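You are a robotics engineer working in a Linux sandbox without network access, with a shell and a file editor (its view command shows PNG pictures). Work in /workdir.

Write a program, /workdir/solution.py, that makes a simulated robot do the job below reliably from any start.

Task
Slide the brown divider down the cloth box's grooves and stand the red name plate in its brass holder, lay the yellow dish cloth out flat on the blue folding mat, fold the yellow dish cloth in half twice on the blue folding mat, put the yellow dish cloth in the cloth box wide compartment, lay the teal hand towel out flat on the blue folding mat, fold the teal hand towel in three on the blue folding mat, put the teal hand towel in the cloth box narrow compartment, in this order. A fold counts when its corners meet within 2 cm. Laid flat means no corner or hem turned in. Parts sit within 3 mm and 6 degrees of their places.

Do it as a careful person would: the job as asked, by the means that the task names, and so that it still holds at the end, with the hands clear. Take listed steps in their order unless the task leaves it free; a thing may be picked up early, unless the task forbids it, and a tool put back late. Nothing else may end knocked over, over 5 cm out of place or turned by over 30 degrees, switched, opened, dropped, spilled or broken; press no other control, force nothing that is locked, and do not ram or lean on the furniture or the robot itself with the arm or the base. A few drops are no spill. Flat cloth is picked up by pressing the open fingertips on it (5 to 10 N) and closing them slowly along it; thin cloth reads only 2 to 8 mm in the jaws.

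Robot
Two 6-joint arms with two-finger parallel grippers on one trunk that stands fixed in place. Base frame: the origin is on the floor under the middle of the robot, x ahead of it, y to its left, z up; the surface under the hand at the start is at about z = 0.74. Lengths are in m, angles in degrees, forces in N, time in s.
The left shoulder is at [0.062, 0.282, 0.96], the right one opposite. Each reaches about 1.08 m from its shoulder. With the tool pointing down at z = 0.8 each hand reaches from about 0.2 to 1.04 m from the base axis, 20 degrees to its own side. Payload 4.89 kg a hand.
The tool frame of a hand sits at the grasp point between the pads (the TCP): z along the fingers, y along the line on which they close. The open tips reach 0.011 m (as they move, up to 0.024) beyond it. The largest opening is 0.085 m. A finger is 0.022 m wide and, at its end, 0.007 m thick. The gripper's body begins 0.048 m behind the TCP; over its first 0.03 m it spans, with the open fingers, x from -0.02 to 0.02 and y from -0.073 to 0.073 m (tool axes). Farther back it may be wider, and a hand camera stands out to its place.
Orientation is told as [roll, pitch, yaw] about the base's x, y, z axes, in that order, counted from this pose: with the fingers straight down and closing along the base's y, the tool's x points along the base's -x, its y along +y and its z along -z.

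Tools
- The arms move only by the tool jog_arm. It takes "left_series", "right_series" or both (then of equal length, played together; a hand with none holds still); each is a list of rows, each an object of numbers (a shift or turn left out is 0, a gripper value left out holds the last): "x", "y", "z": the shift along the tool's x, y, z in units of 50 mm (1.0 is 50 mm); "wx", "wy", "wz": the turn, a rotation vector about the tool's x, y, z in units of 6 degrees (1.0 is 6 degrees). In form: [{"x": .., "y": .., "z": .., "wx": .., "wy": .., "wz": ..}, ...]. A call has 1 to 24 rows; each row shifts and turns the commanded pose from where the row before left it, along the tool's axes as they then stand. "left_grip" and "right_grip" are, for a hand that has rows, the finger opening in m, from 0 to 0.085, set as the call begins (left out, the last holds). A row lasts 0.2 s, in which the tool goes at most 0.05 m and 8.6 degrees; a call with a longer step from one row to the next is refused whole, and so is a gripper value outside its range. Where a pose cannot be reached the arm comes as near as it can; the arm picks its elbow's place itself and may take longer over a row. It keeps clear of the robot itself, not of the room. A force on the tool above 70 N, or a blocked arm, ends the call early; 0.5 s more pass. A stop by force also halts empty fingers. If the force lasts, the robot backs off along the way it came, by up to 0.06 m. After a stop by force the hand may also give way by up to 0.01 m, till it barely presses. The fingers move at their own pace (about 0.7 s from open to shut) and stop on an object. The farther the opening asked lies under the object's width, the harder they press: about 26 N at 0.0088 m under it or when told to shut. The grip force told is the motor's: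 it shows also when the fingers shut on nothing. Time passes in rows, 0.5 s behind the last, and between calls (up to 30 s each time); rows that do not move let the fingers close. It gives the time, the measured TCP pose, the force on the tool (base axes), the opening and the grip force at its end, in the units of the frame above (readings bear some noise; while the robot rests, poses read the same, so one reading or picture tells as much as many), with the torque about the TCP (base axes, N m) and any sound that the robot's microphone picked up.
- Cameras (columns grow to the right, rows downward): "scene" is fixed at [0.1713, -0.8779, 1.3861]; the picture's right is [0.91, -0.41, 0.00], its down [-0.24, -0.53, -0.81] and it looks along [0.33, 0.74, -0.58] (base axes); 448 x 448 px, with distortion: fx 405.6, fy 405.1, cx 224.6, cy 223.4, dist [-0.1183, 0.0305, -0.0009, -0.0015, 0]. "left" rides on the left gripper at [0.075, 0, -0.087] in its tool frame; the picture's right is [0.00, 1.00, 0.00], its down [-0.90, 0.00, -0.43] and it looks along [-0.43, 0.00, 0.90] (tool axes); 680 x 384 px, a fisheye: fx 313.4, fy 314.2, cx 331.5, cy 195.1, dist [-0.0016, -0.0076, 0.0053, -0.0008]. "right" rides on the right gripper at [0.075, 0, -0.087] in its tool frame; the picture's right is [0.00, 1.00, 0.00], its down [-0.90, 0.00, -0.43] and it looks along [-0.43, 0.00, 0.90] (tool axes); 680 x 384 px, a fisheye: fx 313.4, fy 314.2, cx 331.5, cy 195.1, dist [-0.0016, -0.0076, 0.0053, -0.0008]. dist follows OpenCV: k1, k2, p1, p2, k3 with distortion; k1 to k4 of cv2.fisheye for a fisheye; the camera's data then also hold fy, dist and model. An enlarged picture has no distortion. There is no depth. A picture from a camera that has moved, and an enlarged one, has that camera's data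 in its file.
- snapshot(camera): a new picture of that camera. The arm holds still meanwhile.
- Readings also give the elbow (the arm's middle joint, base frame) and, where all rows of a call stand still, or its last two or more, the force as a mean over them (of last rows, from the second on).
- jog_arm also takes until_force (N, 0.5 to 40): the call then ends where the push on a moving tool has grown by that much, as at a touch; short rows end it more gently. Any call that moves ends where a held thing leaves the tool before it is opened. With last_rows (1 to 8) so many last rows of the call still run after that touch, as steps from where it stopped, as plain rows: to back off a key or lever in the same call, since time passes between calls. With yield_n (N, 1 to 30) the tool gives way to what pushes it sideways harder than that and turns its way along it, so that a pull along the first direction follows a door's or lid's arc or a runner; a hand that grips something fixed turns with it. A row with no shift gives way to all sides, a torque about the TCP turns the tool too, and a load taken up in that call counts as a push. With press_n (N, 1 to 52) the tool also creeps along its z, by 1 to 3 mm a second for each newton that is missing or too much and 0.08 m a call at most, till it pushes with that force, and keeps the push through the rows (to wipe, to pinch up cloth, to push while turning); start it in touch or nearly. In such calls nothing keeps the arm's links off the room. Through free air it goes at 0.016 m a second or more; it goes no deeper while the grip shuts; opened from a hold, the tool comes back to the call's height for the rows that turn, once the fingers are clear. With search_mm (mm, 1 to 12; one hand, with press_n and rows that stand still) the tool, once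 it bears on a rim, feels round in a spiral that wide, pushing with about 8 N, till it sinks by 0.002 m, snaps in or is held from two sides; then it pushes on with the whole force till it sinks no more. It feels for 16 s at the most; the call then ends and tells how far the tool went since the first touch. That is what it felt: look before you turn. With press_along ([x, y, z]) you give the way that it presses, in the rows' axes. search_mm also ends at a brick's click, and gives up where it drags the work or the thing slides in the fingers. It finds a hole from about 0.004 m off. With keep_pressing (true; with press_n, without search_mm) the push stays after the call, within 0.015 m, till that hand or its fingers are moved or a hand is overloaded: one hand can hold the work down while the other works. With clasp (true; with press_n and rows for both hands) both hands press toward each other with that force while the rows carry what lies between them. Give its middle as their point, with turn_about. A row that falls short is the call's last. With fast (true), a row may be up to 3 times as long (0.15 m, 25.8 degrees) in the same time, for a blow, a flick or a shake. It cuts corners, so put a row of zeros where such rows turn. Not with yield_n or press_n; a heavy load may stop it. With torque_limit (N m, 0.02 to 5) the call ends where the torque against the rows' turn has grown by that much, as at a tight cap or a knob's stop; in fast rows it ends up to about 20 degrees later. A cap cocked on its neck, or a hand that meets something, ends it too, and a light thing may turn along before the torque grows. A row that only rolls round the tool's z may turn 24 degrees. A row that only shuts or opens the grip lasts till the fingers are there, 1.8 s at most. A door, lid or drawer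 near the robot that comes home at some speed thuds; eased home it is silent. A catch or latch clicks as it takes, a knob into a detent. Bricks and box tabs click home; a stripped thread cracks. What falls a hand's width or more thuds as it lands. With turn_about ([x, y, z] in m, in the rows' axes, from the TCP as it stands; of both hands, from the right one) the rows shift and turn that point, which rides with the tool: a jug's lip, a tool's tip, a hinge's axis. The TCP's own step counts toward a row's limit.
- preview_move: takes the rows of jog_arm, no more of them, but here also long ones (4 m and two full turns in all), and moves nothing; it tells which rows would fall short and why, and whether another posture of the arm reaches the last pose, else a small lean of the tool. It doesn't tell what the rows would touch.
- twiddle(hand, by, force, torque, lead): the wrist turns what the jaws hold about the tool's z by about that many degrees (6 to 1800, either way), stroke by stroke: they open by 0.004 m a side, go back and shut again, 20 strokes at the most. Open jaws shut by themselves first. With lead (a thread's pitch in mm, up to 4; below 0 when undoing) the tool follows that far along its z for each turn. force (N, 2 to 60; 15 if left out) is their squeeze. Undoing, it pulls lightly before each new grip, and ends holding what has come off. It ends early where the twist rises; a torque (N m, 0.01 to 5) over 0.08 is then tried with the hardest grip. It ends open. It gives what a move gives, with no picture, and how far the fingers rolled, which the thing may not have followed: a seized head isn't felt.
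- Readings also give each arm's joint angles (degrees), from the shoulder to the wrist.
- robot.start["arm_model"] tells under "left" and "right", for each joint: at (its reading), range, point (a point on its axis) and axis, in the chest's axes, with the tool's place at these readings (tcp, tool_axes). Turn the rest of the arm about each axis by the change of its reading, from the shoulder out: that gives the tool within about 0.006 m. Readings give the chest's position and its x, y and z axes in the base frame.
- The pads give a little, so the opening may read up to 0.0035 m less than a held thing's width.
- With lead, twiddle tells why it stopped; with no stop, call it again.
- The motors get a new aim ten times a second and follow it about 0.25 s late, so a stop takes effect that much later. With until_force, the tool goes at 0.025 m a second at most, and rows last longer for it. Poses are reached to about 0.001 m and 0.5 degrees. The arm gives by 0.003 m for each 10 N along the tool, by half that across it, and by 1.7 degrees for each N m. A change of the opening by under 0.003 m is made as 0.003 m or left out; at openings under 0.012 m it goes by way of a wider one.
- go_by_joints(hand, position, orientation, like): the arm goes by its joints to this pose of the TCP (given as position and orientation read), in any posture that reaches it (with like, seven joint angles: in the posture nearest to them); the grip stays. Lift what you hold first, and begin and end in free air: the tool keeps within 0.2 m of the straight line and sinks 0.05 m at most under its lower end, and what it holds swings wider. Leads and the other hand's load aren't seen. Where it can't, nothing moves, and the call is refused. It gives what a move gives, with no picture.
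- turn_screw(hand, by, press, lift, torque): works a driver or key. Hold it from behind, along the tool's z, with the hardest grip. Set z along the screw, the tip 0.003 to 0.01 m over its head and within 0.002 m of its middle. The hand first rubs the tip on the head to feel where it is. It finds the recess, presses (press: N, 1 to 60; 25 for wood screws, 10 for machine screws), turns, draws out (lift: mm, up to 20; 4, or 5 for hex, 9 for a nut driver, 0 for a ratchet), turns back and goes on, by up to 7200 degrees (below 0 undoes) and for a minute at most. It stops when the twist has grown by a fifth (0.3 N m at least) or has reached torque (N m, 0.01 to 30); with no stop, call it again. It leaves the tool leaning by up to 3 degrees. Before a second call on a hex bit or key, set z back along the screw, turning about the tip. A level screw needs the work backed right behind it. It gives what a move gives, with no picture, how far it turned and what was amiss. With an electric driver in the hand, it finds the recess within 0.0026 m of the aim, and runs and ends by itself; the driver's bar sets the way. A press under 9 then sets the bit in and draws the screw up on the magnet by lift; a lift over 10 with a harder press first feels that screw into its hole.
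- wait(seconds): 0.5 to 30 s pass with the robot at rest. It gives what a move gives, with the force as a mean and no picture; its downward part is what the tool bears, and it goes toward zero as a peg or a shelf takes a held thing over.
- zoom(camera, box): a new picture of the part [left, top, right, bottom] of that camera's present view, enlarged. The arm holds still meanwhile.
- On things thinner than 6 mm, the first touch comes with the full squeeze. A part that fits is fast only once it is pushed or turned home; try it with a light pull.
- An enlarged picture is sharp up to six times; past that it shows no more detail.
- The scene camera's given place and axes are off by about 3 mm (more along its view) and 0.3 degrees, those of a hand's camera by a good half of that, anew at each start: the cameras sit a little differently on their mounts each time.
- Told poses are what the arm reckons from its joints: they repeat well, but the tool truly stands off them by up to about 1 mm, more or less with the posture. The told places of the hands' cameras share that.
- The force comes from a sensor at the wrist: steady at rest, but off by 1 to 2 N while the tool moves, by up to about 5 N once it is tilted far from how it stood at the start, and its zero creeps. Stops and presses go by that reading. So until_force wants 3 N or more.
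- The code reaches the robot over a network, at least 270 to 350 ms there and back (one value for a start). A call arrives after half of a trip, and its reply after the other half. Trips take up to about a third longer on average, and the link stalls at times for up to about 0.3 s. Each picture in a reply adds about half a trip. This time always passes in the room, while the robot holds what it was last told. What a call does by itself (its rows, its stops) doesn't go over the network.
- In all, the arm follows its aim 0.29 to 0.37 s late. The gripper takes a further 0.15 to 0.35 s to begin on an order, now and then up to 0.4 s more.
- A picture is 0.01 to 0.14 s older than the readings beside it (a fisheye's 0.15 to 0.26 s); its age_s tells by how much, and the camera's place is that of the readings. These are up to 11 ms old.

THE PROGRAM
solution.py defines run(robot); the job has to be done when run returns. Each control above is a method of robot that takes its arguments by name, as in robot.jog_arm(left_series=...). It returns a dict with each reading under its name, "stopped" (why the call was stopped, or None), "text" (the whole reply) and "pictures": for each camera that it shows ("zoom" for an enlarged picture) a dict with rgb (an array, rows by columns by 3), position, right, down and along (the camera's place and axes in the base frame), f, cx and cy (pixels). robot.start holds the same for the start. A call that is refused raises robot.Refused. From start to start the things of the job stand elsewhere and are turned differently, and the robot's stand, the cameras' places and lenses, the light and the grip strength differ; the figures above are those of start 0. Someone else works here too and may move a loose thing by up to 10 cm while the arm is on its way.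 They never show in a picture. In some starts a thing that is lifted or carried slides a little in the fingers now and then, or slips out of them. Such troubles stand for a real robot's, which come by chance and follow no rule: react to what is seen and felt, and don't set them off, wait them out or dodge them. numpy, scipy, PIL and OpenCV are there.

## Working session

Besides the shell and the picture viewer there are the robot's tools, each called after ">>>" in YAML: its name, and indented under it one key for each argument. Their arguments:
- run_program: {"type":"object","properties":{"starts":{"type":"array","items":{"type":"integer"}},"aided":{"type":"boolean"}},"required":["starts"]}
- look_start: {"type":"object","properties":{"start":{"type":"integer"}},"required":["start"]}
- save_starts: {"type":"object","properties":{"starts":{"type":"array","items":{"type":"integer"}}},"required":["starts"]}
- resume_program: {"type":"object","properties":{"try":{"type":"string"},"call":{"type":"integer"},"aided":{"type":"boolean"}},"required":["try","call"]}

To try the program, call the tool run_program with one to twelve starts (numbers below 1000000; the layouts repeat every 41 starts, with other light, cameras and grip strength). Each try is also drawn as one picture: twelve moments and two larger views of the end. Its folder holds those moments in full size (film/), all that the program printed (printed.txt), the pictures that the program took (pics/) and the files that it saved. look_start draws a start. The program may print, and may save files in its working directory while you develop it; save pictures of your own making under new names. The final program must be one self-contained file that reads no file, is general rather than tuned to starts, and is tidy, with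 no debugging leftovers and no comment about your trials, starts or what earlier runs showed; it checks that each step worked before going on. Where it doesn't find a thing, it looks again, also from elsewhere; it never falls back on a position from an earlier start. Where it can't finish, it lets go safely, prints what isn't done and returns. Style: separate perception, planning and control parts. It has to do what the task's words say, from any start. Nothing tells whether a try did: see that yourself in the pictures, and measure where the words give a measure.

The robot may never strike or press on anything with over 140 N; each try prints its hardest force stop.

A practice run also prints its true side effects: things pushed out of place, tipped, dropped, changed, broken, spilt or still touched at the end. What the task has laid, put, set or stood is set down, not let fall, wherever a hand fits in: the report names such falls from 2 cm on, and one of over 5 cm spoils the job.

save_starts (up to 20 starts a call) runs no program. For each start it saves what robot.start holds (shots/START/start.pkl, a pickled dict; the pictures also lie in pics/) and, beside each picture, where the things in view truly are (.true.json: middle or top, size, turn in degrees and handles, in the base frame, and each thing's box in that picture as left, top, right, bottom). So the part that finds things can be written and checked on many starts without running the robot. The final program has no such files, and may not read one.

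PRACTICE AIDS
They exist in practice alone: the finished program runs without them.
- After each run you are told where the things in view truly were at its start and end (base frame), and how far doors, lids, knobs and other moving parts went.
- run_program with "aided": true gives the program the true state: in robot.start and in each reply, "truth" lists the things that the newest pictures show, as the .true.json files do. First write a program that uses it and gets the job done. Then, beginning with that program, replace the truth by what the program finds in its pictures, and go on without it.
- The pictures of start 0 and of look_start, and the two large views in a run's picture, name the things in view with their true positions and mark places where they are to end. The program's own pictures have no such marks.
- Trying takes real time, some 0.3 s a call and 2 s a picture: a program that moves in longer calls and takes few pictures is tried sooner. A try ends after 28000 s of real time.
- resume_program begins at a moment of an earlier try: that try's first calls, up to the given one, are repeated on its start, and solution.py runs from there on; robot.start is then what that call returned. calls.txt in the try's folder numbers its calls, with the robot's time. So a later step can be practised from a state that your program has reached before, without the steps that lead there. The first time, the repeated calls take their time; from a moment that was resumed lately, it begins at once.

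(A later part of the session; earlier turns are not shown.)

```bash
cd /workdir && cat dev/common.py dev/rec.py dev/hook.py dev/log.py dev/sumlog.py dev/ed.py
```

```text
def lab(robot,mx,my,cloth,fitted=()):
    rig=Rig(robot);b=Bench(rig)
    b.mat=Rect(np.array([mx,my]),MAT_SIZE,0.0)
    b.box=Rect(b.mat.world([0.0075,-0.35]),BOX_SIZE,0.0)
    rig.obstacles=room_obstacles(b.mat)+box_obstacles(b.box,[DIVIDER,NAME_PLATE]);b.fitted=[DIVIDER,NAME_PLATE]
    rig.parking={h:parking_pose(h,b.mat) for h in HANDS}
    for h in HANDS: rig.cast[h]=colour_cast(rig.snapshot(h),b.mat)
    J=(DishClothJob if cloth is DISH_CLOTH else HandTowelJob)(b);J.tolerance=0.02
    return J
def tipshot(rig,h,r=0.045):
    t=rig.pose(h).tip
    keep(rig.close_up(h,t+r*np.array([[1,1,0],[1,-1,0],[-1,1,0],[-1,-1,0],[0,0,1]])).data)
def spread(J,tag=''):
    c=np.array(truth(J.rig,J.cloth.name)['own_corners'])*1000
    s=Sheet(J.shape.outline)
    _b.print(tag,np.int32((c-c.mean(0)).round()).tolist(),'max %.0f'%max(distance(a,b) for a in c for b in c),'len',np.int32((s.lengths*1000).round()).tolist())
WATCH=[None]
_c3=Rig._call
def _c4(self,control,**a):
    r=_c3(self,control,**a)
    t=WATCH[0] and control=='jog_arm' and truth(self,WATCH[0])
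    if t: print('   C',' '.join('%d,%d,%d'%(round(c[0]*1000),round(c[1]*1000),round(c[2]*1000-742)) for c in t['own_corners']))
    return r
Rig._call=_c4
_fin=ClothJob.finish
def _fin2(self):
    WATCH[0]=self.cloth.name
    try: _fin(self)
    except StepFailed as e:
        _b.print('FAILED',e)
        if self.bench.box.overhang(self.shape.centre)>0: raise
# records every cloth look (with truth when aided) and the pinches that follow it
REC={'n':0,'last':None}
def _dump():
    r=REC['last'];pickle.dump(r,open('look_%02d.pkl'%r['n'],'wb'))
_mc=measure_cloth
def measure_cloth(cloth,pictures,region,z,box):
    sh=_mc(cloth,pictures,region,z,box)
    rig=REC['rig']
    pics=[{**p.data,'position':p.position,'right':p.axes[0],'down':p.axes[1],'along':p.axes[2],'rgb':cv2.imencode('.jpg',np.asarray(p.data['rgb']),[1,98,cv2.IMWRITE_JPEG_SAMPLING_FACTOR,cv2.IMWRITE_JPEG_SAMPLING_FACTOR_444])[1].tobytes()} for p in pictures]
    cast=-np.log(pictures[0].rgb[0,0]/(np.asarray(pictures[0].data['rgb'])[0,0]+2.0))[[0,2]]
    REC['last']=dict(n=REC['n'],pics=pics,cast=cast,frame=region,cloth=cloth.name,truth=truth(rig,cloth.name),call=NCALL[0],z=z,pinches=[],note='',box=(box.centre,box.yaw))
    REC['n']+=1;_dump()
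    if sh is not None:
        s=sh.sheet
        print('LOOK',REC['n']-1,cloth.name[0],'call',NCALL[0],'area %.3f'%(sh.area/cloth.side**2),'len',(s.lengths*1000).round(),'cd',(s.corner_dents*1000).round(),'sd',(s.side_dents*1000).round(),tc(rig,cloth.name))
    return sh
def note(t):
    REC['last']['note']+=t+' ';print('NOTE',t);_dump()
_h=ClothHands.pinch
def _h2(self,path,*a,**k):
    for p in path[3].values(): REC['last']['pinches'].append((p.tip[:2],direction(p.yaw)))
    _dump();r=_h(self,path,*a,**k)
    if not r: note('!PINCH')
    return r
ClothHands.pinch=_h2
_hh=ClothJob.handle
def _hh2(self,*a,**k):
    r=_hh(self,*a,**k)
    if r is None and 'NOPATH' not in REC['last']['note']: note('!NOPATH')
    return r
ClothJob.handle=_hh2
_cc=ClothHands.carry
def _cc2(self,*a,**k):
    r=_cc(self,*a,**k)
    if not r: note('!LOST')
    return r
ClothHands.carry=_cc2
_p=ClothHands.shut
def _p2(self,hands):
    _p(self,hands);note('/'.join('%s%.1f'%(h[0],1000*self.rig.opening(h)) for h in sorted(hands)))
ClothHands.shut=_p2
def _noted(f,t):
    def g(*a,**k):
        note(t);return f(*a,**k)
    return g
flipping=_noted(flipping,'FLIP');pleating=_noted(pleating,'F3');smoothing_track=_noted(smoothing_track,'s')
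clearing_tracks=_noted(clearing_tracks,'CLEAR')
ClothJob.stow=_noted(ClothJob.stow,'STOW');ClothJob.unfold=_noted(ClothJob.unfold,'UNFOLD')
_ri=Rig.__init__
def _ri2(self,robot):
    _ri(self,robot);REC['rig']=self
Rig.__init__=_ri2

import pickle, time, traceback
def truth(rig,name):
    for t in rig.readings.get('truth',[]) or []:
        if t['name'].startswith(name): return t
def tc(rig,name):
    t=truth(rig,name)
    return t and (t['own_corners'],t['lies_open'],t['top_z'])
def guarded(f):
    def run(robot):
        try: f(robot)
        except Exception:
            print(traceback.format_exc());_b.print(traceback.format_exc()[-90:])
    return run
NCALL=[0]
_oc=Rig._call
def _lc(self,control,**a):
    t=time.time();r=_oc(self,control,**a);NCALL[0]+=1
    if control=='jog_arm':
        hs=[h for h in HANDS if h+'_series' in a]
        print('  #%d jog %d rows real %.1f clock %.1f'%(NCALL[0],len(a[hs[0]+'_series']),time.time()-t,r['clock']),{k:v for k,v in a.items() if 'series' not in k},*[(h[0],self.pose(h).tip.round(4).tolist(),round(float(self.pose(h).yaw),1),self.pose(h).lean.round(1).tolist(),r[h+'_ft_force'],r[h+'_opening'],r[h+'_grasp_force'],round(float(r[h+'_ft_torque'][0]),3)) for h in hs],('TOUCH '+r['stopped'][11:32] if 'as much as' in (r['stopped'] or '') else (r['stopped'] or '')[:200]),[l[:260] for l in r['text'].split('\n') if not l.startswith(('left_','right_','chest','clock','left joints','right joints')) and not (r['stopped'] and r['stopped'][:25] in l)] or '')
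    return r
Rig._call=_lc

def side(rig,point,half=0.07):
    if 'scene' not in rig.lens: rig.lens['scene']=rig._call('snapshot',camera='scene')['pictures']['scene']
    d=rig.lens['scene']
    A=np.array([d['right'],d['down'],d['along']]);s=A@(np.array(point)-d['position'])
    u=s[:2]/s[2];r2=u@u;u=u*(1+d['dist'][0]*r2+d['dist'][1]*r2*r2)
    c=np.array([d['cx'],d['cy']])+d['f']*u;w=max(20,d['f']*half/s[2])
    box=[int(np.clip(v,0,448)) for v in (*(c-w),*(c+w))]
    try: keep(rig._call('zoom',camera='scene',box=box)['pictures']['zoom'])
    except Exception as e: print('side',e)
def keep(d):
    im=np.asarray(d['rgb']).astype(np.float32);im=np.clip(im*(215/np.percentile(im,99)),0,255).astype(np.uint8)
    cv2.imwrite('shot%03d.jpg'%NCALL[0],im[:,:,::-1])
import builtins as _b
_LOG=open('log.txt','w')
def print(*a,**k):
    _b.print(*a,file=_LOG,flush=True)
import sys,re,ast
import numpy as np
def rows(path):
    out=[]
    for l in open(path):
        l=l.rstrip()
        if l.startswith('LOOK'): out.append([l,[]])
        elif l.startswith('NOTE') and out: out[-1][1].append(l[5:])
        elif re.match(r'(Stopped|Done: fold|Traceback|\w*Error)',l): out.append([l,[]])
    return out
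def spread(c,name):
    c=np.array(c)
    if name=='y':
        d=np.linalg.norm(c[:,None]-c[None],axis=2);dx=np.linalg.norm(c[:,None,:2]-c[None,:,:2],axis=2)
        if d.max()<0.12: return 'Q %d(xy %d)'%(1000*d.max(),1000*dx.max())
        p=min(([(0,1),(2,3)],[(0,3),(1,2)]),key=lambda p:max(d[a] for a in p))
        if max(d[a] for a in p)<0.08: return 'H '+'/'.join('%d'%(1000*d[a]) for a in p)
    return ''
allr='-a' in sys.argv
for p in [a for a in sys.argv[1:] if a[0]!='-']:
    print('==',p);R=rows(p+'/log.txt');prev=False;n=0
    for l,notes in R:
        if not l.startswith('LOOK'): print('  ',l[:110]);continue
        key=any(re.match('F1|F2|F3|FLIP|STOW|UNFOLD|CLEAR|FIX',x) for x in notes)
        m=re.match(r'LOOK (\d+) (\w) call (\d+) area ([\d.]+) len \[(.*?)\] cd \[(.*?)\] sd \[(.*?)\] (.*)',l)
        if key or prev or allr:
            try: t=ast.literal_eval(m[8])
            except Exception: t=None
            f=lambda s:' '.join(x.rstrip('.') for x in s.split())
            print('  ',('(+%d) '%n if n else '')+m[1],m[2],'c'+m[3],m[4],'['+f(m[5])+']','sd',max(float(x) for x in m[7].split()),spread(t[0],m[2]) if t else '','top %d'%((t[2]-.742)*1000) if t else '',' '.join(notes).replace('s s','ss').replace('s s','ss'));n=0
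        else: n+=1
        prev=key or (prev and bool(notes) and float(m[4])<0.56 and 'UNFOLD' not in notes and False)
def sub(f,a,b,n=1):
    f='/workdir/src/'+f;s=open(f).read();assert a in s,(f,a);open(f,'w').write(s.replace(a,b) if n==0 else s.replace(a,b,n))
def cut(f,a,b,new):
    "replace from marker a up to (not including) marker b (None: to the end)"
    f='/workdir/src/'+f;s=open(f).read();i=s.index(a);j=len(s) if b is None else s.index(b,i+1);open(f,'w').write(s[:i]+new+s[j:])
```

```bash
cd /workdir && cat src/00_head.py src/20_plan_arm.py
```

```text
"""Fit the cloth box with its divider and name plate, then flatten, fold and stow two cloths.

Parts: geometry, perception (pictures -> things), planning (things -> poses),
control (poses -> robot calls) and the job, which looks, acts and checks.
Lengths are in metres, angles in degrees, all in the base frame.
"""
from dataclasses import dataclass, field, replace
from itertools import combinations, product, takewhile

import cv2
import numpy as np
from scipy import ndimage
from scipy.optimize import least_squares, minimize
from scipy.spatial.transform import Rotation

HANDS = ("left", "right")
SIDE = {"left": 1.0, "right": -1.0}
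OTHER = {"left": "right", "right": "left"}

TABLE_Z = 0.740
MAT_Z = TABLE_Z + 0.002
BOX_FLOOR_Z = TABLE_Z + 0.006
TIP_REACH = 0.024                     # shut fingertips beyond the TCP
FINGER_HALF_WIDTH = 0.011
FINGERTIP = 0.007                     # thickness of a finger's end
WIDE_OPEN = 0.085
CAMERA_MOUNT = np.array([0.075, 0.0, -0.087])
CAMERA_TILT = 25.5
CAMERA_CLEAR_ROWS = 232               # picture rows that the fingers never cover


class StepFailed(Exception):
    """A step of the job could not be finished."""


# =============================================================================
# Geometry
# =============================================================================

TOOL_DOWN = np.diag([-1.0, 1.0, -1.0])


def unit(v):
    v = np.asarray(v, float)
    return v / max(np.linalg.norm(v), 1e-9)


def distance(a, b):
    return float(np.linalg.norm(np.subtract(a, b)))


def direction(degrees):
    return np.array([np.cos(np.radians(degrees)), np.sin(np.radians(degrees))])


def bearing(v):
    return float(np.degrees(np.arctan2(v[1], v[0])))


def left_of(v):
    return np.array([-v[1], v[0]])


def turned(v, degrees):
    return np.linalg.norm(v) * direction(bearing(v) + degrees)


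def wrap(angle, around=0.0, period=360.0):
    return (angle - around + period / 2) % period + around - period / 2


def at_height(xy, z):
    xy = np.asarray(xy, float)[..., :2]
    return np.concatenate([xy, np.full(xy.shape[:-1] + (1,), z)], axis=-1)


def ramp(value, zero, one):
    """0 at `zero`, 1 at `one`, linear in between."""
    return float(np.clip((value - zero) / (one - zero), 0.0, 1.0))


def crossing(first, second):
    """Where two lines, each a point and a direction, meet."""
    normals = np.array([left_of(first[1]), left_of(second[1])])
    return np.linalg.lstsq(normals, [normals[0] @ first[0], normals[1] @ second[0]], rcond=None)[0]


def outside(outline, points):
    """How far each point lies outside an outline (negative: inside)."""
    return np.array([-cv2.pointPolygonTest(np.float32(outline), tuple(map(float, point)), True) for point in points])


def rotation(vector):
    return cv2.Rodrigues(np.radians(np.asarray(vector, float)))[0]


def leaning(lean):
    """The rotation that tips the vertical toward the level vector `lean` (degrees)."""
    return rotation([-lean[1], lean[0], 0.0])


@dataclass
class Pose:
    """A hand's pose: where its shut fingertips are, where its camera faces, how its wrist leans."""
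    tip: np.ndarray
    yaw: float
    lean: np.ndarray = field(default_factory=lambda: np.zeros(2))
    opening: float = 0.0

    @classmethod
    def from_tool(cls, tcp, axes):
        up = -axes[:, 2]
        lean = unit(up[:2]) * np.degrees(np.arccos(np.clip(up[2], -1, 1)))
        upright = leaning(lean).T @ axes @ TOOL_DOWN
        return cls(tcp + TIP_REACH * axes[:, 2], bearing(upright[:, 0]), lean)

    @property
    def axes(self):
        return leaning(self.lean) @ rotation([0.0, 0.0, self.yaw]) @ TOOL_DOWN

    @property
    def tcp(self):
        return self.tip - TIP_REACH * self.axes[:, 2]

    def shifted(self, xy=(0.0, 0.0), z=0.0):
        return replace(self, tip=self.tip + [xy[0], xy[1], z])

    def at(self, z):
        return replace(self, tip=at_height(self.tip, z))

    def toward(self, other, share):
        return Pose(self.tip + share * (other.tip - self.tip),
                    self.yaw + share * (other.yaw - self.yaw),
                    self.lean + share * (other.lean - self.lean), other.opening)


@dataclass
class Rect:
    """A level rectangle; size[0] runs along `yaw`."""
    centre: np.ndarray
    size: np.ndarray
    yaw: float

    @classmethod
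    def around(cls, points):
        """The smallest rectangle round the points, its first axis nearest to the base's x."""
        centre, size, angle = cv2.minAreaRect(np.float32(points))
        yaw = wrap(angle, period=90.0)
        swapped = round((angle - yaw) / 90.0) % 2
        return cls(np.array(centre), np.array(size[::-1] if swapped else size), yaw)

    @property
    def axes(self):
        return np.array([direction(self.yaw), direction(self.yaw + 90.0)])

    def world(self, local):
        return self.centre + np.asarray(local, float) @ self.axes

    def local(self, world):
        return (np.asarray(world, float)[..., :2] - self.centre) @ self.axes.T

    def corners(self, margin=0.0):
        """Counter-clockwise, from the near right one."""
        return self.world(np.array([[-1, -1], [1, -1], [1, 1], [-1, 1]]) * (self.size / 2 + margin))

    def overhang(self, points):
        """How far each point lies outside (negative: inside)."""
        return np.max(np.abs(self.local(points)) - self.size / 2, axis=-1)


@dataclass
class Frame:
    """Where a rigid thing is: its middle, and its axes as columns."""
    centre: np.ndarray
    axes: np.ndarray

    def world(self, local):
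        return self.centre + np.asarray(local, float) @ self.axes.T

    def local(self, world):
        return (np.asarray(world, float) - self.centre) @ self.axes

    def moved(self, shift=(0.0, 0.0, 0.0), turn=(0.0, 0.0, 0.0)):
        """Shifted along its own axes and turned about them."""
        return Frame(self.world(shift), self.axes @ rotation(turn))

    def raised(self, z):
        return Frame(self.centre + [0.0, 0.0, z], self.axes)



# =============================================================================
# Planning: reach, clearance and viewpoints
# =============================================================================

ARM_BASE = {"left": np.array([0.06, 0.42, 0.96]), "right": np.array([0.06, -0.42, 0.96])}
UPPER_ARM, FOREARM, ARM_FOLDED = 0.425, 0.392, 0.165
WRIST_ACROSS, WRIST_AHEAD, WRIST_TO_TCP = 0.127, 0.100, 0.242
WRIST_RANGE, MOST_FIRST_LEAN = 171.0, 19.0
HAND_CLEARANCE, ROOM_CLEARANCE = 0.022, 0.003


def arm_plane(hand, pose):
    """The bearing of the arm's plane, and the distance and height of the forearm's end in it."""
    fingers = pose.axes[:, 2]
    wrist = pose.tip - (TIP_REACH + WRIST_TO_TCP) * fingers - ARM_BASE[hand]
    span = max(np.hypot(wrist[0], wrist[1]), 1.01 * WRIST_ACROSS)
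    azimuth = bearing(wrist) + SIDE[hand] * np.degrees(np.arcsin(WRIST_ACROSS / span))
    ahead = unit([-fingers[2], fingers[:2] @ direction(azimuth)])
    return azimuth, np.array([np.sqrt(span ** 2 - WRIST_ACROSS ** 2), wrist[2]]) - WRIST_AHEAD * ahead


def spare_reach(hand, pose):
    """How much farther the arm could stretch or fold at this pose."""
    stretch = np.linalg.norm(arm_plane(hand, pose)[1])
    return min(UPPER_ARM + FOREARM - stretch, stretch - ARM_FOLDED)


def easing_way(hand, pose):
    """The level direction in which the wrist gains spare reach."""
    return unit((ARM_BASE[hand] - pose.tip)[:2]) * np.sign(np.linalg.norm(arm_plane(hand, pose)[1]) - UPPER_ARM)


def wrist_turn(hand, pose):
    """The angle of the arm's last joint at this pose."""
    azimuth, axes = arm_plane(hand, pose)[0], pose.axes
    ahead = np.cross(axes[:, 2], at_height(direction(azimuth + 90.0), 0.0))
    return wrap(bearing(-ahead @ axes), around=pose.yaw - azimuth)


def sideways(pose, way):
    """The part of a level vector along which the hand can lean with both fingertips staying level."""
    return direction(pose.yaw) * np.clip(2.0 * direction(pose.yaw) @ way, -1.0, 1.0)


def within_reach(hand, pose, spare=0.015, level=False):
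    """The pose, leaning as far as the arm needs."""
    way = sideways(pose, easing_way(hand, pose)) if level else easing_way(hand, pose)
    for _ in range(50):
        if spare_reach(hand, pose) >= spare:
            break
        pose = replace(pose, lean=pose.lean + way)
    return pose


@dataclass
class Obstacle:
    footprint: Rect
    top: float


def hand_spheres(hand, pose):
    """Centres and radii of spheres that cover the fingers, gripper, camera, wrist and forearm."""
    half = pose.opening / 2
    parts = [(0, 0, z, 0.041) for z in (-0.095, -0.135, -0.175, -0.22, -0.262)] + [(0.081, 0, -0.1, 0.03)]
    for side in (1, -1):
        parts += [(0, side * (half + 0.002), 0.015, 0.009), (0, side * (half + 0.004), -0.004, 0.012),
                  (0, side * (half + 0.02), -0.027, 0.016), (0, side * (0.046 + 0.2 * half), -0.061, 0.019)]
    parts = np.array(parts)
    azimuth, end = arm_plane(hand, pose)
    length = np.linalg.norm(end)
    along = (length ** 2 + UPPER_ARM ** 2 - FOREARM ** 2) / (2 * length)
    elbow = along * unit(end) + np.sqrt(max(UPPER_ARM ** 2 - along ** 2, 0.0)) * left_of(unit(end))
    elbow, end = (ARM_BASE[hand] + at_height(point[0] * direction(azimuth), point[1]) for point in (elbow, end))
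    bend = end + at_height(WRIST_ACROSS * direction(azimuth - 90.0 * SIDE[hand]), 0.0)
    wrist = pose.tcp - WRIST_TO_TCP * pose.axes[:, 2]
    links = np.vstack([(wrist + bend) / 2, np.linspace(1.15 * bend - 0.15 * end, end, 3), np.linspace(end, elbow, 6)[1:]])
    return (np.vstack([pose.tcp + parts[:, :3] @ pose.axes.T, links]),
            np.r_[parts[:, 3], np.full(len(links) - 1, 0.043), 0.06])


def hand_gap(poses):
    """The free space between the two hands."""
    if len(poses) < 2:
        return np.inf
    (first, first_radii), (second, second_radii) = (hand_spheres(h, p) for h, p in poses.items())
    return np.min(np.linalg.norm(first[:, None] - second, axis=2) - first_radii[:, None] - second_radii)


def room_gap(hand, pose, obstacles):
    """The free space between a hand and the nearest obstacle."""
    centres, radii = hand_spheres(hand, pose)
    gap = np.inf
    for obstacle in obstacles:
        outside = np.column_stack([np.abs(obstacle.footprint.local(centres)) - obstacle.footprint.size / 2,
                                   centres[:, 2] - obstacle.top])
        gap = min(gap, np.min(np.linalg.norm(outside.clip(0), axis=1) - radii))
    return gap


def ways_to_follow(hand, track, obstacles):
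    """The track as the hand can follow it: with the camera on either side, where that is possible."""
    track = [within_reach(hand, pose, spare=0.008, level=pose.opening > 0.0) for pose in track]
    if any(spare_reach(hand, pose) < 0.0 for pose in track):
        return []
    wrist = np.array([wrist_turn(hand, pose) for pose in track])
    ways = [[replace(pose, yaw=pose.yaw + turn) for pose in track]
            for turn in np.arange(-540.0, 541.0, 180.0) if np.abs(wrist + turn).max() < WRIST_RANGE]
    return [way for way in ways if all(room_gap(hand, pose, obstacles) >= ROOM_CLEARANCE for pose in way)]


def assign_hands(tracks, parking, obstacles):
    """Give each of one or two tracks of poses a hand, the wrists leaning apart as far as they must.

    Returns the waypoints, each {hand: Pose} in the tracks' order; or None if the hands have no room.
    """
    apart = [unit((first.tip - last.tip)[:2]) for first, last in zip(tracks[0], tracks[-1])]
    options = []
    for hands in (HANDS, HANDS[::-1]):
        if any(SIDE[hands[0]] * way[1] < -0.35 for way in apart):
            continue
        for lean in (0.0, 6.0, 12.0, 18.0) if len(tracks) == 2 else (0.0,):
            ways = [ways_to_follow(hand, [replace(p, lean=p.lean + lean * sideways(p, sign * a))
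                                          for p, a in zip(track, apart)], obstacles)
                    for hand, track, sign in zip(hands, tracks, (1, -1))]
            for choice in product(*ways):
                path = [dict(zip(hands, poses)) for poses in zip(*choice)]
                gap = min(hand_gap({**parking, **poses}) for poses in path)
                tilts = [[distance(p.lean, q.lean) for p, q in zip(way, track)] for way, track in zip(choice, tracks)]
                turn = sum(abs(way[0].yaw) for way in choice)
                if gap >= HAND_CLEARANCE and max(tilt[0] for tilt in tilts) <= MOST_FIRST_LEAN:
                    options.append((sum(3 * tilt[0] + max(tilt) for tilt in tilts) - 100 * min(gap, 0.06) - gap + turn / 200, path))
            if options and options[-1][0] < 4 * lean:
                break
    return min(options, key=lambda option: option[0])[1] if options else None


def route(starts, goals, clear, obstacles):
    """Waypoints from starts to goals, the fingertips above `clear` and the hands apart on the way."""
    def raised(poses, aside=(0.0, 0.0)):
        poses = {hand: pose.at(max(pose.tip[2], clear)) for hand, pose in poses.items()}
        for hand, way in zip(HANDS, aside):
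            if way:
                poses[hand] = replace(poses[hand].shifted((0.0, SIDE[hand] * way)), lean=np.zeros(2))
        return {hand: within_reach(hand, pose, spare=0.004) for hand, pose in poses.items()}

    def margin(poses):
        return min(hand_gap(poses) - HAND_CLEARANCE, *(room_gap(h, p, obstacles) - 0.01 for h, p in poses.items()))

    enough = min(0.005, margin(raised(starts)) - 0.003, margin(raised(goals)) - 0.003)
    options = []
    for aside in ((0.0, 0.0), (0.04, 0.04), (0.0, 0.12), (0.09, 0.09), (0.0, 0.24), (0.15, 0.15), (-0.06, 0.1)):
        stages = [raised(starts), raised(starts, aside), raised(goals, aside), raised(goals)]
        least = min(margin({hand: first[hand].toward(second[hand], share) for hand in HANDS})
                    for first, second, count in zip(stages, stages[1:], (3, 12, 3))
                    for share in np.linspace(0, 1, count))
        options.append((least, stages + [goals]))
        if least >= enough:
            break
    return max(options, key=lambda option: option[0])[1]


def viewpoint(eye, target, yaw=0.0):
    """The pose that puts the camera at `eye`, the target's row amid those clear of the fingers."""
    ahead = direction(yaw)
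    sight = np.degrees(np.arctan2((target - eye)[:2] @ ahead, eye[2] - target[2]))
    pose = Pose(np.zeros(3), yaw, ahead * (CAMERA_TILT - 14.5 - sight))
    return replace(pose, tip=eye + pose.axes @ ([0.0, 0.0, TIP_REACH] - CAMERA_MOUNT))


def reachable_eye(hand, eye, target, obstacles):
    """The camera's place, shifted as far as the arm and the room ask."""
    back = at_height(easing_way(hand, viewpoint(eye, target)), 0.0)
    for _ in range(60):
        pose = viewpoint(eye, target)
        if spare_reach(hand, pose) >= 0.015 and room_gap(hand, replace(pose, opening=WIDE_OPEN), obstacles) > 0.0:
            break
        eye = eye + 0.01 * back
    return eye


def overhead_viewpoint(hand, target, height, obstacles, back=0.02):
    return viewpoint(reachable_eye(hand, target + [-back, 0.0, height], target, obstacles), target)


def stereo_viewpoints(hand, region, z, obstacles, spread):
    """Three camera places over a region, not in one line, as near to overhead as the arm reaches."""
    target = at_height((region.min(axis=0) + region.max(axis=0)) / 2, z)
    height = float(np.clip(1.32 * np.ptp(region[:, 0]), 0.27, 0.54))
    eye = reachable_eye(hand, target + [0.0, 0.0, height], target, obstacles)
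    offsets = spread * height * np.array([[0, 0, 0], [-0.3, SIDE[hand], 0], [-1, 0.1 * SIDE[hand], 0]])
    return [viewpoint(reachable_eye(hand, eye + offset, target, obstacles), target) for offset in offsets]


def nearer_hand(xy):
    return "left" if xy[1] > 0.0 else "right"


def lookouts(likely, obstacles, height, back):
    """Hands and poses from which to search the table, beginning with the likely place."""
    for xy in (likely, (0.62, 0.1), (0.62, -0.2), (0.62, -0.45), (0.85, -0.3), (0.85, 0.02), (0.6, 0.3), (0.48, 0.02)):
        yield nearer_hand(xy), overhead_viewpoint(nearer_hand(xy), at_height(xy, TABLE_Z), height, obstacles, back)


def calibration_poses(mat):
    """Both hands over the mat's sides, their cameras facing three ways in turn."""
    return [{hand: Pose(at_height(mat.world([-0.06, 0.17 * SIDE[hand]]), TABLE_Z + 0.21), yaw) for hand in HANDS}
            for yaw in (-90.0, 0.0, 90.0)]


def room_obstacles(mat):
    """The wall behind the table and the cupboard to its left."""
    return [Obstacle(Rect(mat.world(centre), np.array(size), 0.0), 2.0)
            for centre, size in (((0.6, 0.0), (0.4, 3.0)), ((0.3, 0.835), (0.8, 0.6)))]


def box_obstacles(box, parts):
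    """The walls of the box and the parts that sit in it."""
    walls = [Rect(box.world(way * (box.size - BOX_WALL) / 2), np.where(way, BOX_WALL, box.size), box.yaw)
             for way in np.array([[1, 0], [-1, 0], [0, 1], [0, -1]])]
    return ([Obstacle(wall, BOX_RIM_Z) for wall in walls]
            + [Obstacle(Rect(part.seat(box).centre[:2], part.size[:2], box.yaw), BOX_FLOOR_Z + part.height) for part in parts])


def parking_pose(hand, mat):
    return Pose(at_height(mat.world([-0.2, 0.3 * SIDE[hand]]), TABLE_Z + 0.26), 0.0)
```

```bash
cd /workdir && cp -r src dev/src_v7 && cat dev/ffe.py dev/fds.py dev/dry.py && cat src/41_job_parts.py
```

```text
import sys,pickle,os;sys.path.insert(0,'/workdir/dev')
from looks import *
D=pickle.load(open('/tmp/fds.pkl','rb'))
def err(k,c):
    d=np.linalg.norm(c[:,None]-c[None],axis=2);dx=np.linalg.norm(c[:,None,:2]-c[None,:,:2],axis=2)
    if k=='Q': return dx.max(),d.max()
    p=min(([(0,1),(2,3)],[(0,3),(1,2)]),key=lambda p:max(d[a] for a in p))
    return max(dx[a] for a in p),max(d[a] for a in p)
if __name__=='__main__':
  rows=[]
  for k,f,c in D:
    if k=='T': continue
    r=load_look(f);sh=shape_of(r)
    if sh is None: continue
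    s=sh.sheet;parts=(2,2) if k=='Q' else (1,2)
    long=int(np.argmax([s.depth(1),s.depth(0)]));w=np.roll(np.tile(.284/np.array(parts),2),long)
    H=sh.heights[cv2.erode(np.uint8(sh.mask),sh.raster.disc(.008))>0]
    rows.append((k+('b' if r['z']>.744 else 'm'),*np.round(np.array(err(k,c))*1000).astype(int),f[14:].replace('_start',':').replace('/look','')[:-4],np.int32(np.round(np.roll(s.lengths-w,-long)*1000)),'area %.3f'%(sh.area/.284**2*np.prod(parts)),'sd %.0f'%(s.side_dents.max()*1000),'cd %.0f'%(s.corner_dents.max()*1000),'h',np.int32(np.percentile(H,[10,50,90,99])*1000)))
  for r in sorted(rows,key=lambda r:r[:3]): print(*r)
# dataset of folded looks
import sys,glob,pickle,os;sys.path.insert(0,'/workdir/dev')
from looks import *
def folded(pat):
    out=[]
    for f in sorted(glob.glob(pat)):
        r=pickle.load(open(f,'rb'));t=r.get('truth')
        if not t or 'pics' not in r or 'box' not in r: continue
        c=np.array(t['own_corners']);d=np.linalg.norm(c[:,None]-c[None],axis=2)
        if r['cloth'][0]=='y':
            if d.max()<0.07 and t['lies_open']>0.2: out.append(('Q',f,c))
            elif min(max(d[0,1],d[2,3]),max(d[0,3],d[1,2]))<0.05 and t['lies_open']>0.44 and d.max()>0.25: out.append(('H',f,c))
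        elif 0.28<t['lies_open']<0.45 and sorted(d[0])[1]<0.125 and sorted(d[0])[2]>0.21 and sorted(d[2])[1]<0.125 and sorted(d[2])[2]>0.21: out.append(('T',f,c))
    return out
if __name__=='__main__':
    D=folded('/workdir/runs/0[4-9]*/look*.pkl');pickle.dump(D,open('/tmp/fds.pkl','wb'))
    from collections import Counter;print(Counter((k,f.split('/')[3][:3]) for k,f,c in D))
# fake robot + recorded shapes: exercises the cloth job's branches
import sys,glob,pickle,random,os,traceback;sys.path.insert(0,'/workdir/dev')
from looks import *
import lib
class Fake:
    class Refused(Exception): pass
    def __init__(s):
        s.start=dict(pickle.load(open('/workdir/shots/0/start.pkl','rb')));s.r=dict(s.start);s.n=0
    def jog_arm(s,**a):
        s.n+=1
        assert set(a)<={'left_series','right_series','left_grip','right_grip','press_n','until_force','keep_pressing'},a.keys()
        assert len({len(a[k]) for k in a if 'series' in k})==1
        for h in HANDS:
            if h+'_series' not in a:
                assert h+'_grip' not in a;continue
            rows=a[h+'_series'];assert 1<=len(rows)<=24
            R=Rotation.from_euler('xyz',s.r[h+'_orientation'],degrees=True).as_matrix()@TOOL_DOWN;p=np.array(s.r[h+'_position'],float)
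            for q in rows:
                d=np.array([q.get(k,0) for k in 'xyz'])*.05;w=np.array([q.get('w'+k,0) for k in 'xyz'])*6
                assert np.linalg.norm(d)<=.05 and np.linalg.norm(w)<=8.6,(d,w)
                p=p+R@d;R=R@rotation(w)
            s.r[h+'_position']=p.tolist();s.r[h+'_orientation']=Rotation.from_matrix(R@TOOL_DOWN).as_euler('xyz',degrees=True).tolist()
            s.r[h+'_ft_force']=[0,0,a.get('press_n',0)]
            if h+'_grip' in a:
                assert 0<=a[h+'_grip']<=.085
                s.r[h+'_opening']=a[h+'_grip'] or (0.0029 if random.random()<0.9 or not seed else 0.0)
        return dict(s.r,stopped=None)
    def wait(s,seconds): return dict(s.r,stopped=None)
def seq(d): return [f for f in sorted(glob.glob('/workdir/runs/'+d+'/look*.pkl'))]
CACHE={}
def shp(f):
    if f not in CACHE: CACHE[f]=shape_of(load_look(f))
    return CACHE[f]
hit=set()
def tr(fr,ev,arg):
    if fr.f_code.co_filename.endswith('lib.py') and fr.f_code.co_firstlineno>FIRST:
        def loc(fr,ev,arg): hit.add(fr.f_lineno);return loc
        return loc
SRC=open('/workdir/dev/lib.py').read().split('\n');FIRST=SRC.index('class ClothHands:')
for d,m,J in (('072_start22',(.52,-.03),DishClothJob),('072_start63',(.52,-.03),DishClothJob),('072_start16',(.57,-.03),HandTowelJob),('072_start21',(.57,-.03),HandTowelJob)):
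  for seed in range(int(sys.argv[1]) if len(sys.argv)>1 else 2):
    random.seed(seed);F=seq(d);it=iter(F)
    rig=Rig(Fake());b=Bench(rig);b.mat=Rect(np.array(m),MAT_SIZE,0.);b.box=Rect(b.mat.world([.0075,-.35]),BOX_SIZE,0.)
    rig.obstacles=room_obstacles(b.mat)+box_obstacles(b.box,[DIVIDER,NAME_PLATE]);rig.parking={h:parking_pose(h,b.mat) for h in HANDS}
    b.find_box=lambda:b.box;b.find_cloth=lambda *a,**k:shp(next(it,None) or random.choice(F[1:]))
    lib.spot_cloth=lambda *a:Rect(b.mat.world([0,.35 if random.random()<.8 or not seed else .15]),np.array([.1,.1]),0).corners()
    sys.settrace(tr)
    try: J(b,HAND_TOWEL).finish();print(d,seed,'done',rig.robot.n)
    except StepFailed as e: print(d,seed,e,rig.robot.n)
    withdraw(b);sys.settrace(None)
a=SRC.index('class Bench:');z=SRC.index('class ClothJob:');e=SRC.index('def run(robot):')
for n,l in enumerate(SRC,1):
    if (FIRST<n<a or z<n<e) and n not in hit and l.startswith('        ') and not l.strip().startswith(('"""','else','With','Returns')): print('unrun',n,l)
class PartJob:
    """Takes a part from wherever it stands or has fallen and fits it into the box."""

    def __init__(self, bench, part):
        self.bench, self.rig, self.part = bench, bench.rig, part
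        self.likely = bench.mat.world([0.6 * MAT_SIZE[0], -0.1])

    def fit(self):
        bench, rig, part = self.bench, self.rig, self.part
        for _ in range(9):
            seat = part.seat(bench.find_box())
            place = bench.find_part(part, self.likely)
            self.likely = place.centre[:2]
            started = part.offset(place, seat) < 0.006 and part.corners(place)[:, 2].max() < BOX_FLOOR_Z + part.height + 0.02
            if started and press_home(rig, pressing_poses(part, seat)) < 0.002:
                bench.fitted.append(part)
                return
            legs = plan_fitting(part, place, seat, bench.mat, rig.obstacles)
            if legs:
                self.bring_to_seat(legs)
            else:
                self.lay_on_mat(place)
        raise StepFailed(f"the {part.name} does not sit in its place")

    def carry(self, hand, goal):
        """Lift the held part and bring it over the goal. Tells whether it is still held."""
        lifted, over = carrying_frames(self.part, hand.held_frame(), goal, self.rig.obstacles)
        arrived = hand.carry(lifted, speed=0.1) and hand.carry(over)
        self.likely = hand.held_frame().centre[:2]
        return arrived

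    def fetch(self, leg):
        """Pick the part up and carry it over the leg's goal. Tells the hand; or None."""
        hand = PartHand(self.rig, leg.grasp)
        if hand.take(leg.start) and self.carry(hand, leg.goal):
            return hand
        self.give_up(hand)
        return None

    def give_up(self, hand):
        """Let go; what is still held is first lowered till it rests on something."""
        if hand.holding():
            self.rig.touch_down(hand.hand, self.rig.pose(hand.hand).at(TABLE_Z), 4.0)
        hand.let_go()

    def lay_on_mat(self, place):
        """Move a part that cannot go straight to its seat to where it is easy to take."""
        leg = plan_leg(self.part, place, lying_on(self.bench.mat), HANDS, self.rig.obstacles)
        if leg is None:
            raise StepFailed(f"the {self.part.name} lies where no hand can take it")
        hand = self.fetch(leg)
        if hand:
            hand.set_down(leg.goal)
            hand.let_go()

    def change_hands(self, giver, leg):
        """The other hand takes the part and carries it over the leg's goal. Tells that hand; or None."""
        rig, taker = self.rig, PartHand(self.rig, leg.grasp)
        if not taker.take(leg.start, **{giver.hand: rig.pose(giver.hand)}):
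            giver, taker = taker, giver
        giver.let_go()
        rig.travel({taker.hand: rig.pose(taker.hand)})
        if taker.hand == leg.grasp.hand and self.carry(taker, leg.goal):
            return taker
        self.give_up(taker)
        return None

    def bring_to_seat(self, legs):
        bench, part = self.bench, self.part
        hand = self.fetch(legs[0])
        if hand and len(legs) > 1:
            hand = self.change_hands(hand, legs[1])
        if hand is None:
            return
        seat = legs[-1].goal
        for _ in range(2):
            if box_stayed(self.rig.snapshot(hand.hand), bench.box):
                break
            seat = max(part.alike(part.seat(bench.find_box())), key=lambda frame: np.trace(frame.axes.T @ seat.axes))
            self.carry(hand, seat)
        if hand.holding() and hand.insert(seat):
            hand.let_go()
            return
        if hand.holding():
            self.carry(hand, Frame(lying_on(bench.mat).centre, seat.axes))
        self.give_up(hand)
```

```bash
cd /workdir && for d in runs/07[0-3]*; do grep -h "^LOOK" $d/log.txt | awk -v d=$d '$3=="t" && $7<0.40 && $7>0.27 {print d, $0}' | cut -c6-125; done | awk '{print}' | grep -E "len \[ ?(2[345][0-9]|[789][0-9])\. +([789][0-9]|2[345][0-9])\."; python3 dev/fds.py >/dev/null; python3 dev/ffe.py | grep -E " 0(6[6-9]|7[0124]):" | cut -c1-110
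```

```text
072_start1 LOOK 3 t call 155 area 0.315 len [ 80. 237.  76. 249.] cd [3. 1. 1. 2.] sd [2. 0. 2. 1.] ([[0.392, -0.02, 0.7
072_start1 LOOK 4 t call 186 area 0.368 len [ 92. 239.  89. 251.] cd [1. 1. 2. 5.] sd [1. 1. 3. 1.] ([[0.396, -0.355, 0.
072_start16 LOOK 2 t call 121 area 0.325 len [ 79. 247.  79. 248.] cd [2. 0. 4. 2.] sd [1. 0. 1. 1.] ([[0.512, 0.084, 0.
072_start16 LOOK 3 t call 152 area 0.373 len [ 90. 245.  92. 250.] cd [ 5. -1.  0.  3.] sd [1. 1. 2. 3.] ([[0.528, -0.25
073_start1 LOOK 3 t call 143 area 0.309 len [ 77. 237.  76. 247.] cd [3. 1. 0. 2.] sd [3. 1. 1. 0.] ([[0.391, -0.017, 0.
073_start1 LOOK 4 t call 177 area 0.319 len [ 76. 241.  84. 245.] cd [ 5. -0.  0.  6.] sd [3. 3. 2. 3.] ([[0.397, -0.347
073_start21 LOOK 5 t call 176 area 0.315 len [ 77. 251.  77. 243.] cd [6. 2. 5. 2.] sd [1. 1. 1. 1.] ([[0.526, 0.082, 0.
073_start21 LOOK 6 t call 210 area 0.353 len [ 92. 244.  83. 249.] cd [ 5.  3.  2. 11.] sd [2. 2. 3. 3.] ([[0.502, -0.25
Hm 4 6 068:17_03 [ 1 -2  2  1] area 1.003 sd 1 cd 2 h [2 4 6 8]
Hm 4 11 074:63_03 [2 2 3 1] area 1.016 sd 1 cd 3 h [ 3  4  8 10]
Hm 5 8 068:0_04 [ 1  2  4 -6] area 0.992 sd 2 cd 4 h [ 1  2  6 12]
Hm 5 8 068:7_04 [ 1 -4  0  1] area 0.993 sd 1 cd 2 h [ 4  6  9 15]
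Hm 6 8 072:58_03 [0 1 6 1] area 1.018 sd 1 cd 3 h [ 2  4  6 10]
Hm 6 8 074:3_05 [ 1 -1  5  3] area 1.014 sd 2 cd 4 h [ 2  4 10 15]
Hm 7 7 074:17_03 [-1 -3  3  1] area 0.997 sd 2 cd 5 h [ 4  7  9 12]
Hm 7 8 072:22_03 [4 2 6 3] area 1.034 sd 1 cd 3 h [-1  2  4  8]
Hm 8 16 072:0_03 [3 2 5 0] area 1.019 sd 1 cd 6 h [ 1  2  9 12]
Hm 8 17 066:7_00 [-4  1 -1 -1] area 0.997 sd 1 cd 5 h [ 1  2  4 12]
Hm 11 15 074:48_04 [  5 -14   3   4] area 0.962 sd 7 cd 10 h [ 0  2  9 15]
Hm 15 15 068:4_10 [ 5 -3  0  2] area 1.003 sd 2 cd 4 h [ 1  3  8 12]
Hm 19 20 068:11_07 [ 4 -1  4 -4] area 0.983 sd 6 cd 13 h [ 2  4 12 17]
Hm 25 25 068:2_09 [ 2 -4 -2 -9] area 0.949 sd 8 cd 14 h [ 4  6 15 24]
Hm 35 36 070:7_01 [  4 -15   2 -14] area 0.901 sd 3 cd 6 h [-1  3 10 13]
Qb 6 16 072:22_05 [-1  0 -1 -4] area 0.972 sd 1 cd 5 h [ 4  8 13 18]
Qb 7 14 072:58_05 [-3 -1  3 -4] area 0.976 sd 1 cd 4 h [ 6  9 15 18]
Qb 7 14 074:63_05 [-5 -3  4 -4] area 0.965 sd 2 cd 4 h [ 6  9 15 19]
Qb 12 20 068:17_05 [-4 -3  1 -5] area 0.960 sd 1 cd 3 h [ 6  8 14 18]
Qb 16 22 074:48_06 [ 0 -4 18 -3] area 1.013 sd 4 cd 7 h [ 4  9 16 18]
Qb 18 18 074:17_05 [-6  3  3 -9] area 0.959 sd 3 cd 8 h [ 4  8 14 19]
Qb 29 30 068:7_06 [ 8  2  2 -6] area 1.017 sd 3 cd 5 h [ 6  9 15 19]
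Qb 30 30 072:0_05 [ 6  7 -6 -8] area 0.987 sd 6 cd 10 h [ 4  7 18 25]
Qb 35 36 068:11_09 [ -6   3   6 -10] area 0.965 sd 8 cd 12 h [ 7  9 18 20]
Qb 38 40 068:2_11 [12  4  8 -1] area 1.042 sd 13 cd 16 h [ 4  8 19 28]
Qb 39 40 070:7_03 [ -9 -18 -16 -23] area 0.763 sd 10 cd 19 h [ 6 10 19 31]
Qb 47 47 068:4_12 [ 4 15 24 -7] area 1.086 sd 20 cd 24 h [ 6  9 15 20]
Qb 47 48 068:0_06 [ 13   2 -12  -3] area 0.980 sd 6 cd 11 h [ 4  8 18 30]
Qm 6 17 074:63_04 [ 1 -2  2  0] area 1.002 sd 2 cd 4 h [ 4  7 12 15]
Qm 8 17 072:22_04 [ 1  1 -1 -1] area 0.997 sd 1 cd 5 h [ 4  9 16 20]
Qm 10 12 072:58_04 [-1  1  0 -3] area 0.985 sd 2 cd 5 h [ 6  9 16 18]
Qm 11 16 068:7_05 [ 0 -3 -2 -2] area 0.978 sd 1 cd 2 h [ 4  9 15 20]
Qm 11 19 066:7_01 [ 0 -4  3 -7] area 0.966 sd 1 cd 7 h [ 4  7 14 15]
Qm 13 18 068:17_04 [ 1 -1 -3 -6] area 0.967 sd 1 cd 4 h [ 4  9 16 18]
Qm 16 18 068:4_11 [ 0  0  0 -1] area 0.991 sd 2 cd 6 h [ 4  8 12 18]
Qm 18 21 074:48_05 [ 1 -1 11 -5] area 1.008 sd 4 cd 7 h [ 4  9 18 24]
Qm 19 26 074:3_06 [-1 -3 -3 -2] area 0.957 sd 5 cd 8 h [ 4 11 19 25]
Qm 22 22 072:0_04 [ 0  5  4 -1] area 1.020 sd 3 cd 5 h [ 3  6 14 15]
Qm 22 22 074:17_04 [-3  1  4 -4] area 0.982 sd 2 cd 8 h [ 4 12 19 22]
Qm 25 28 068:2_10 [ 8 -3  3 -6] area 0.997 sd 5 cd 7 h [ 6  8 16 20]
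Qm 30 30 068:11_08 [-4 -5  6 -5] area 0.967 sd 3 cd 4 h [ 8 11 19 22]
Qm 33 37 070:7_02 [-14 -18   1 -16] area 0.832 sd 3 cd 5 h [ 6 11 25 32]
Qm 45 48 068:0_05 [ 1 11  3 -7] area 1.007 sd 10 cd 13 h [ 6 15 22 30]
```

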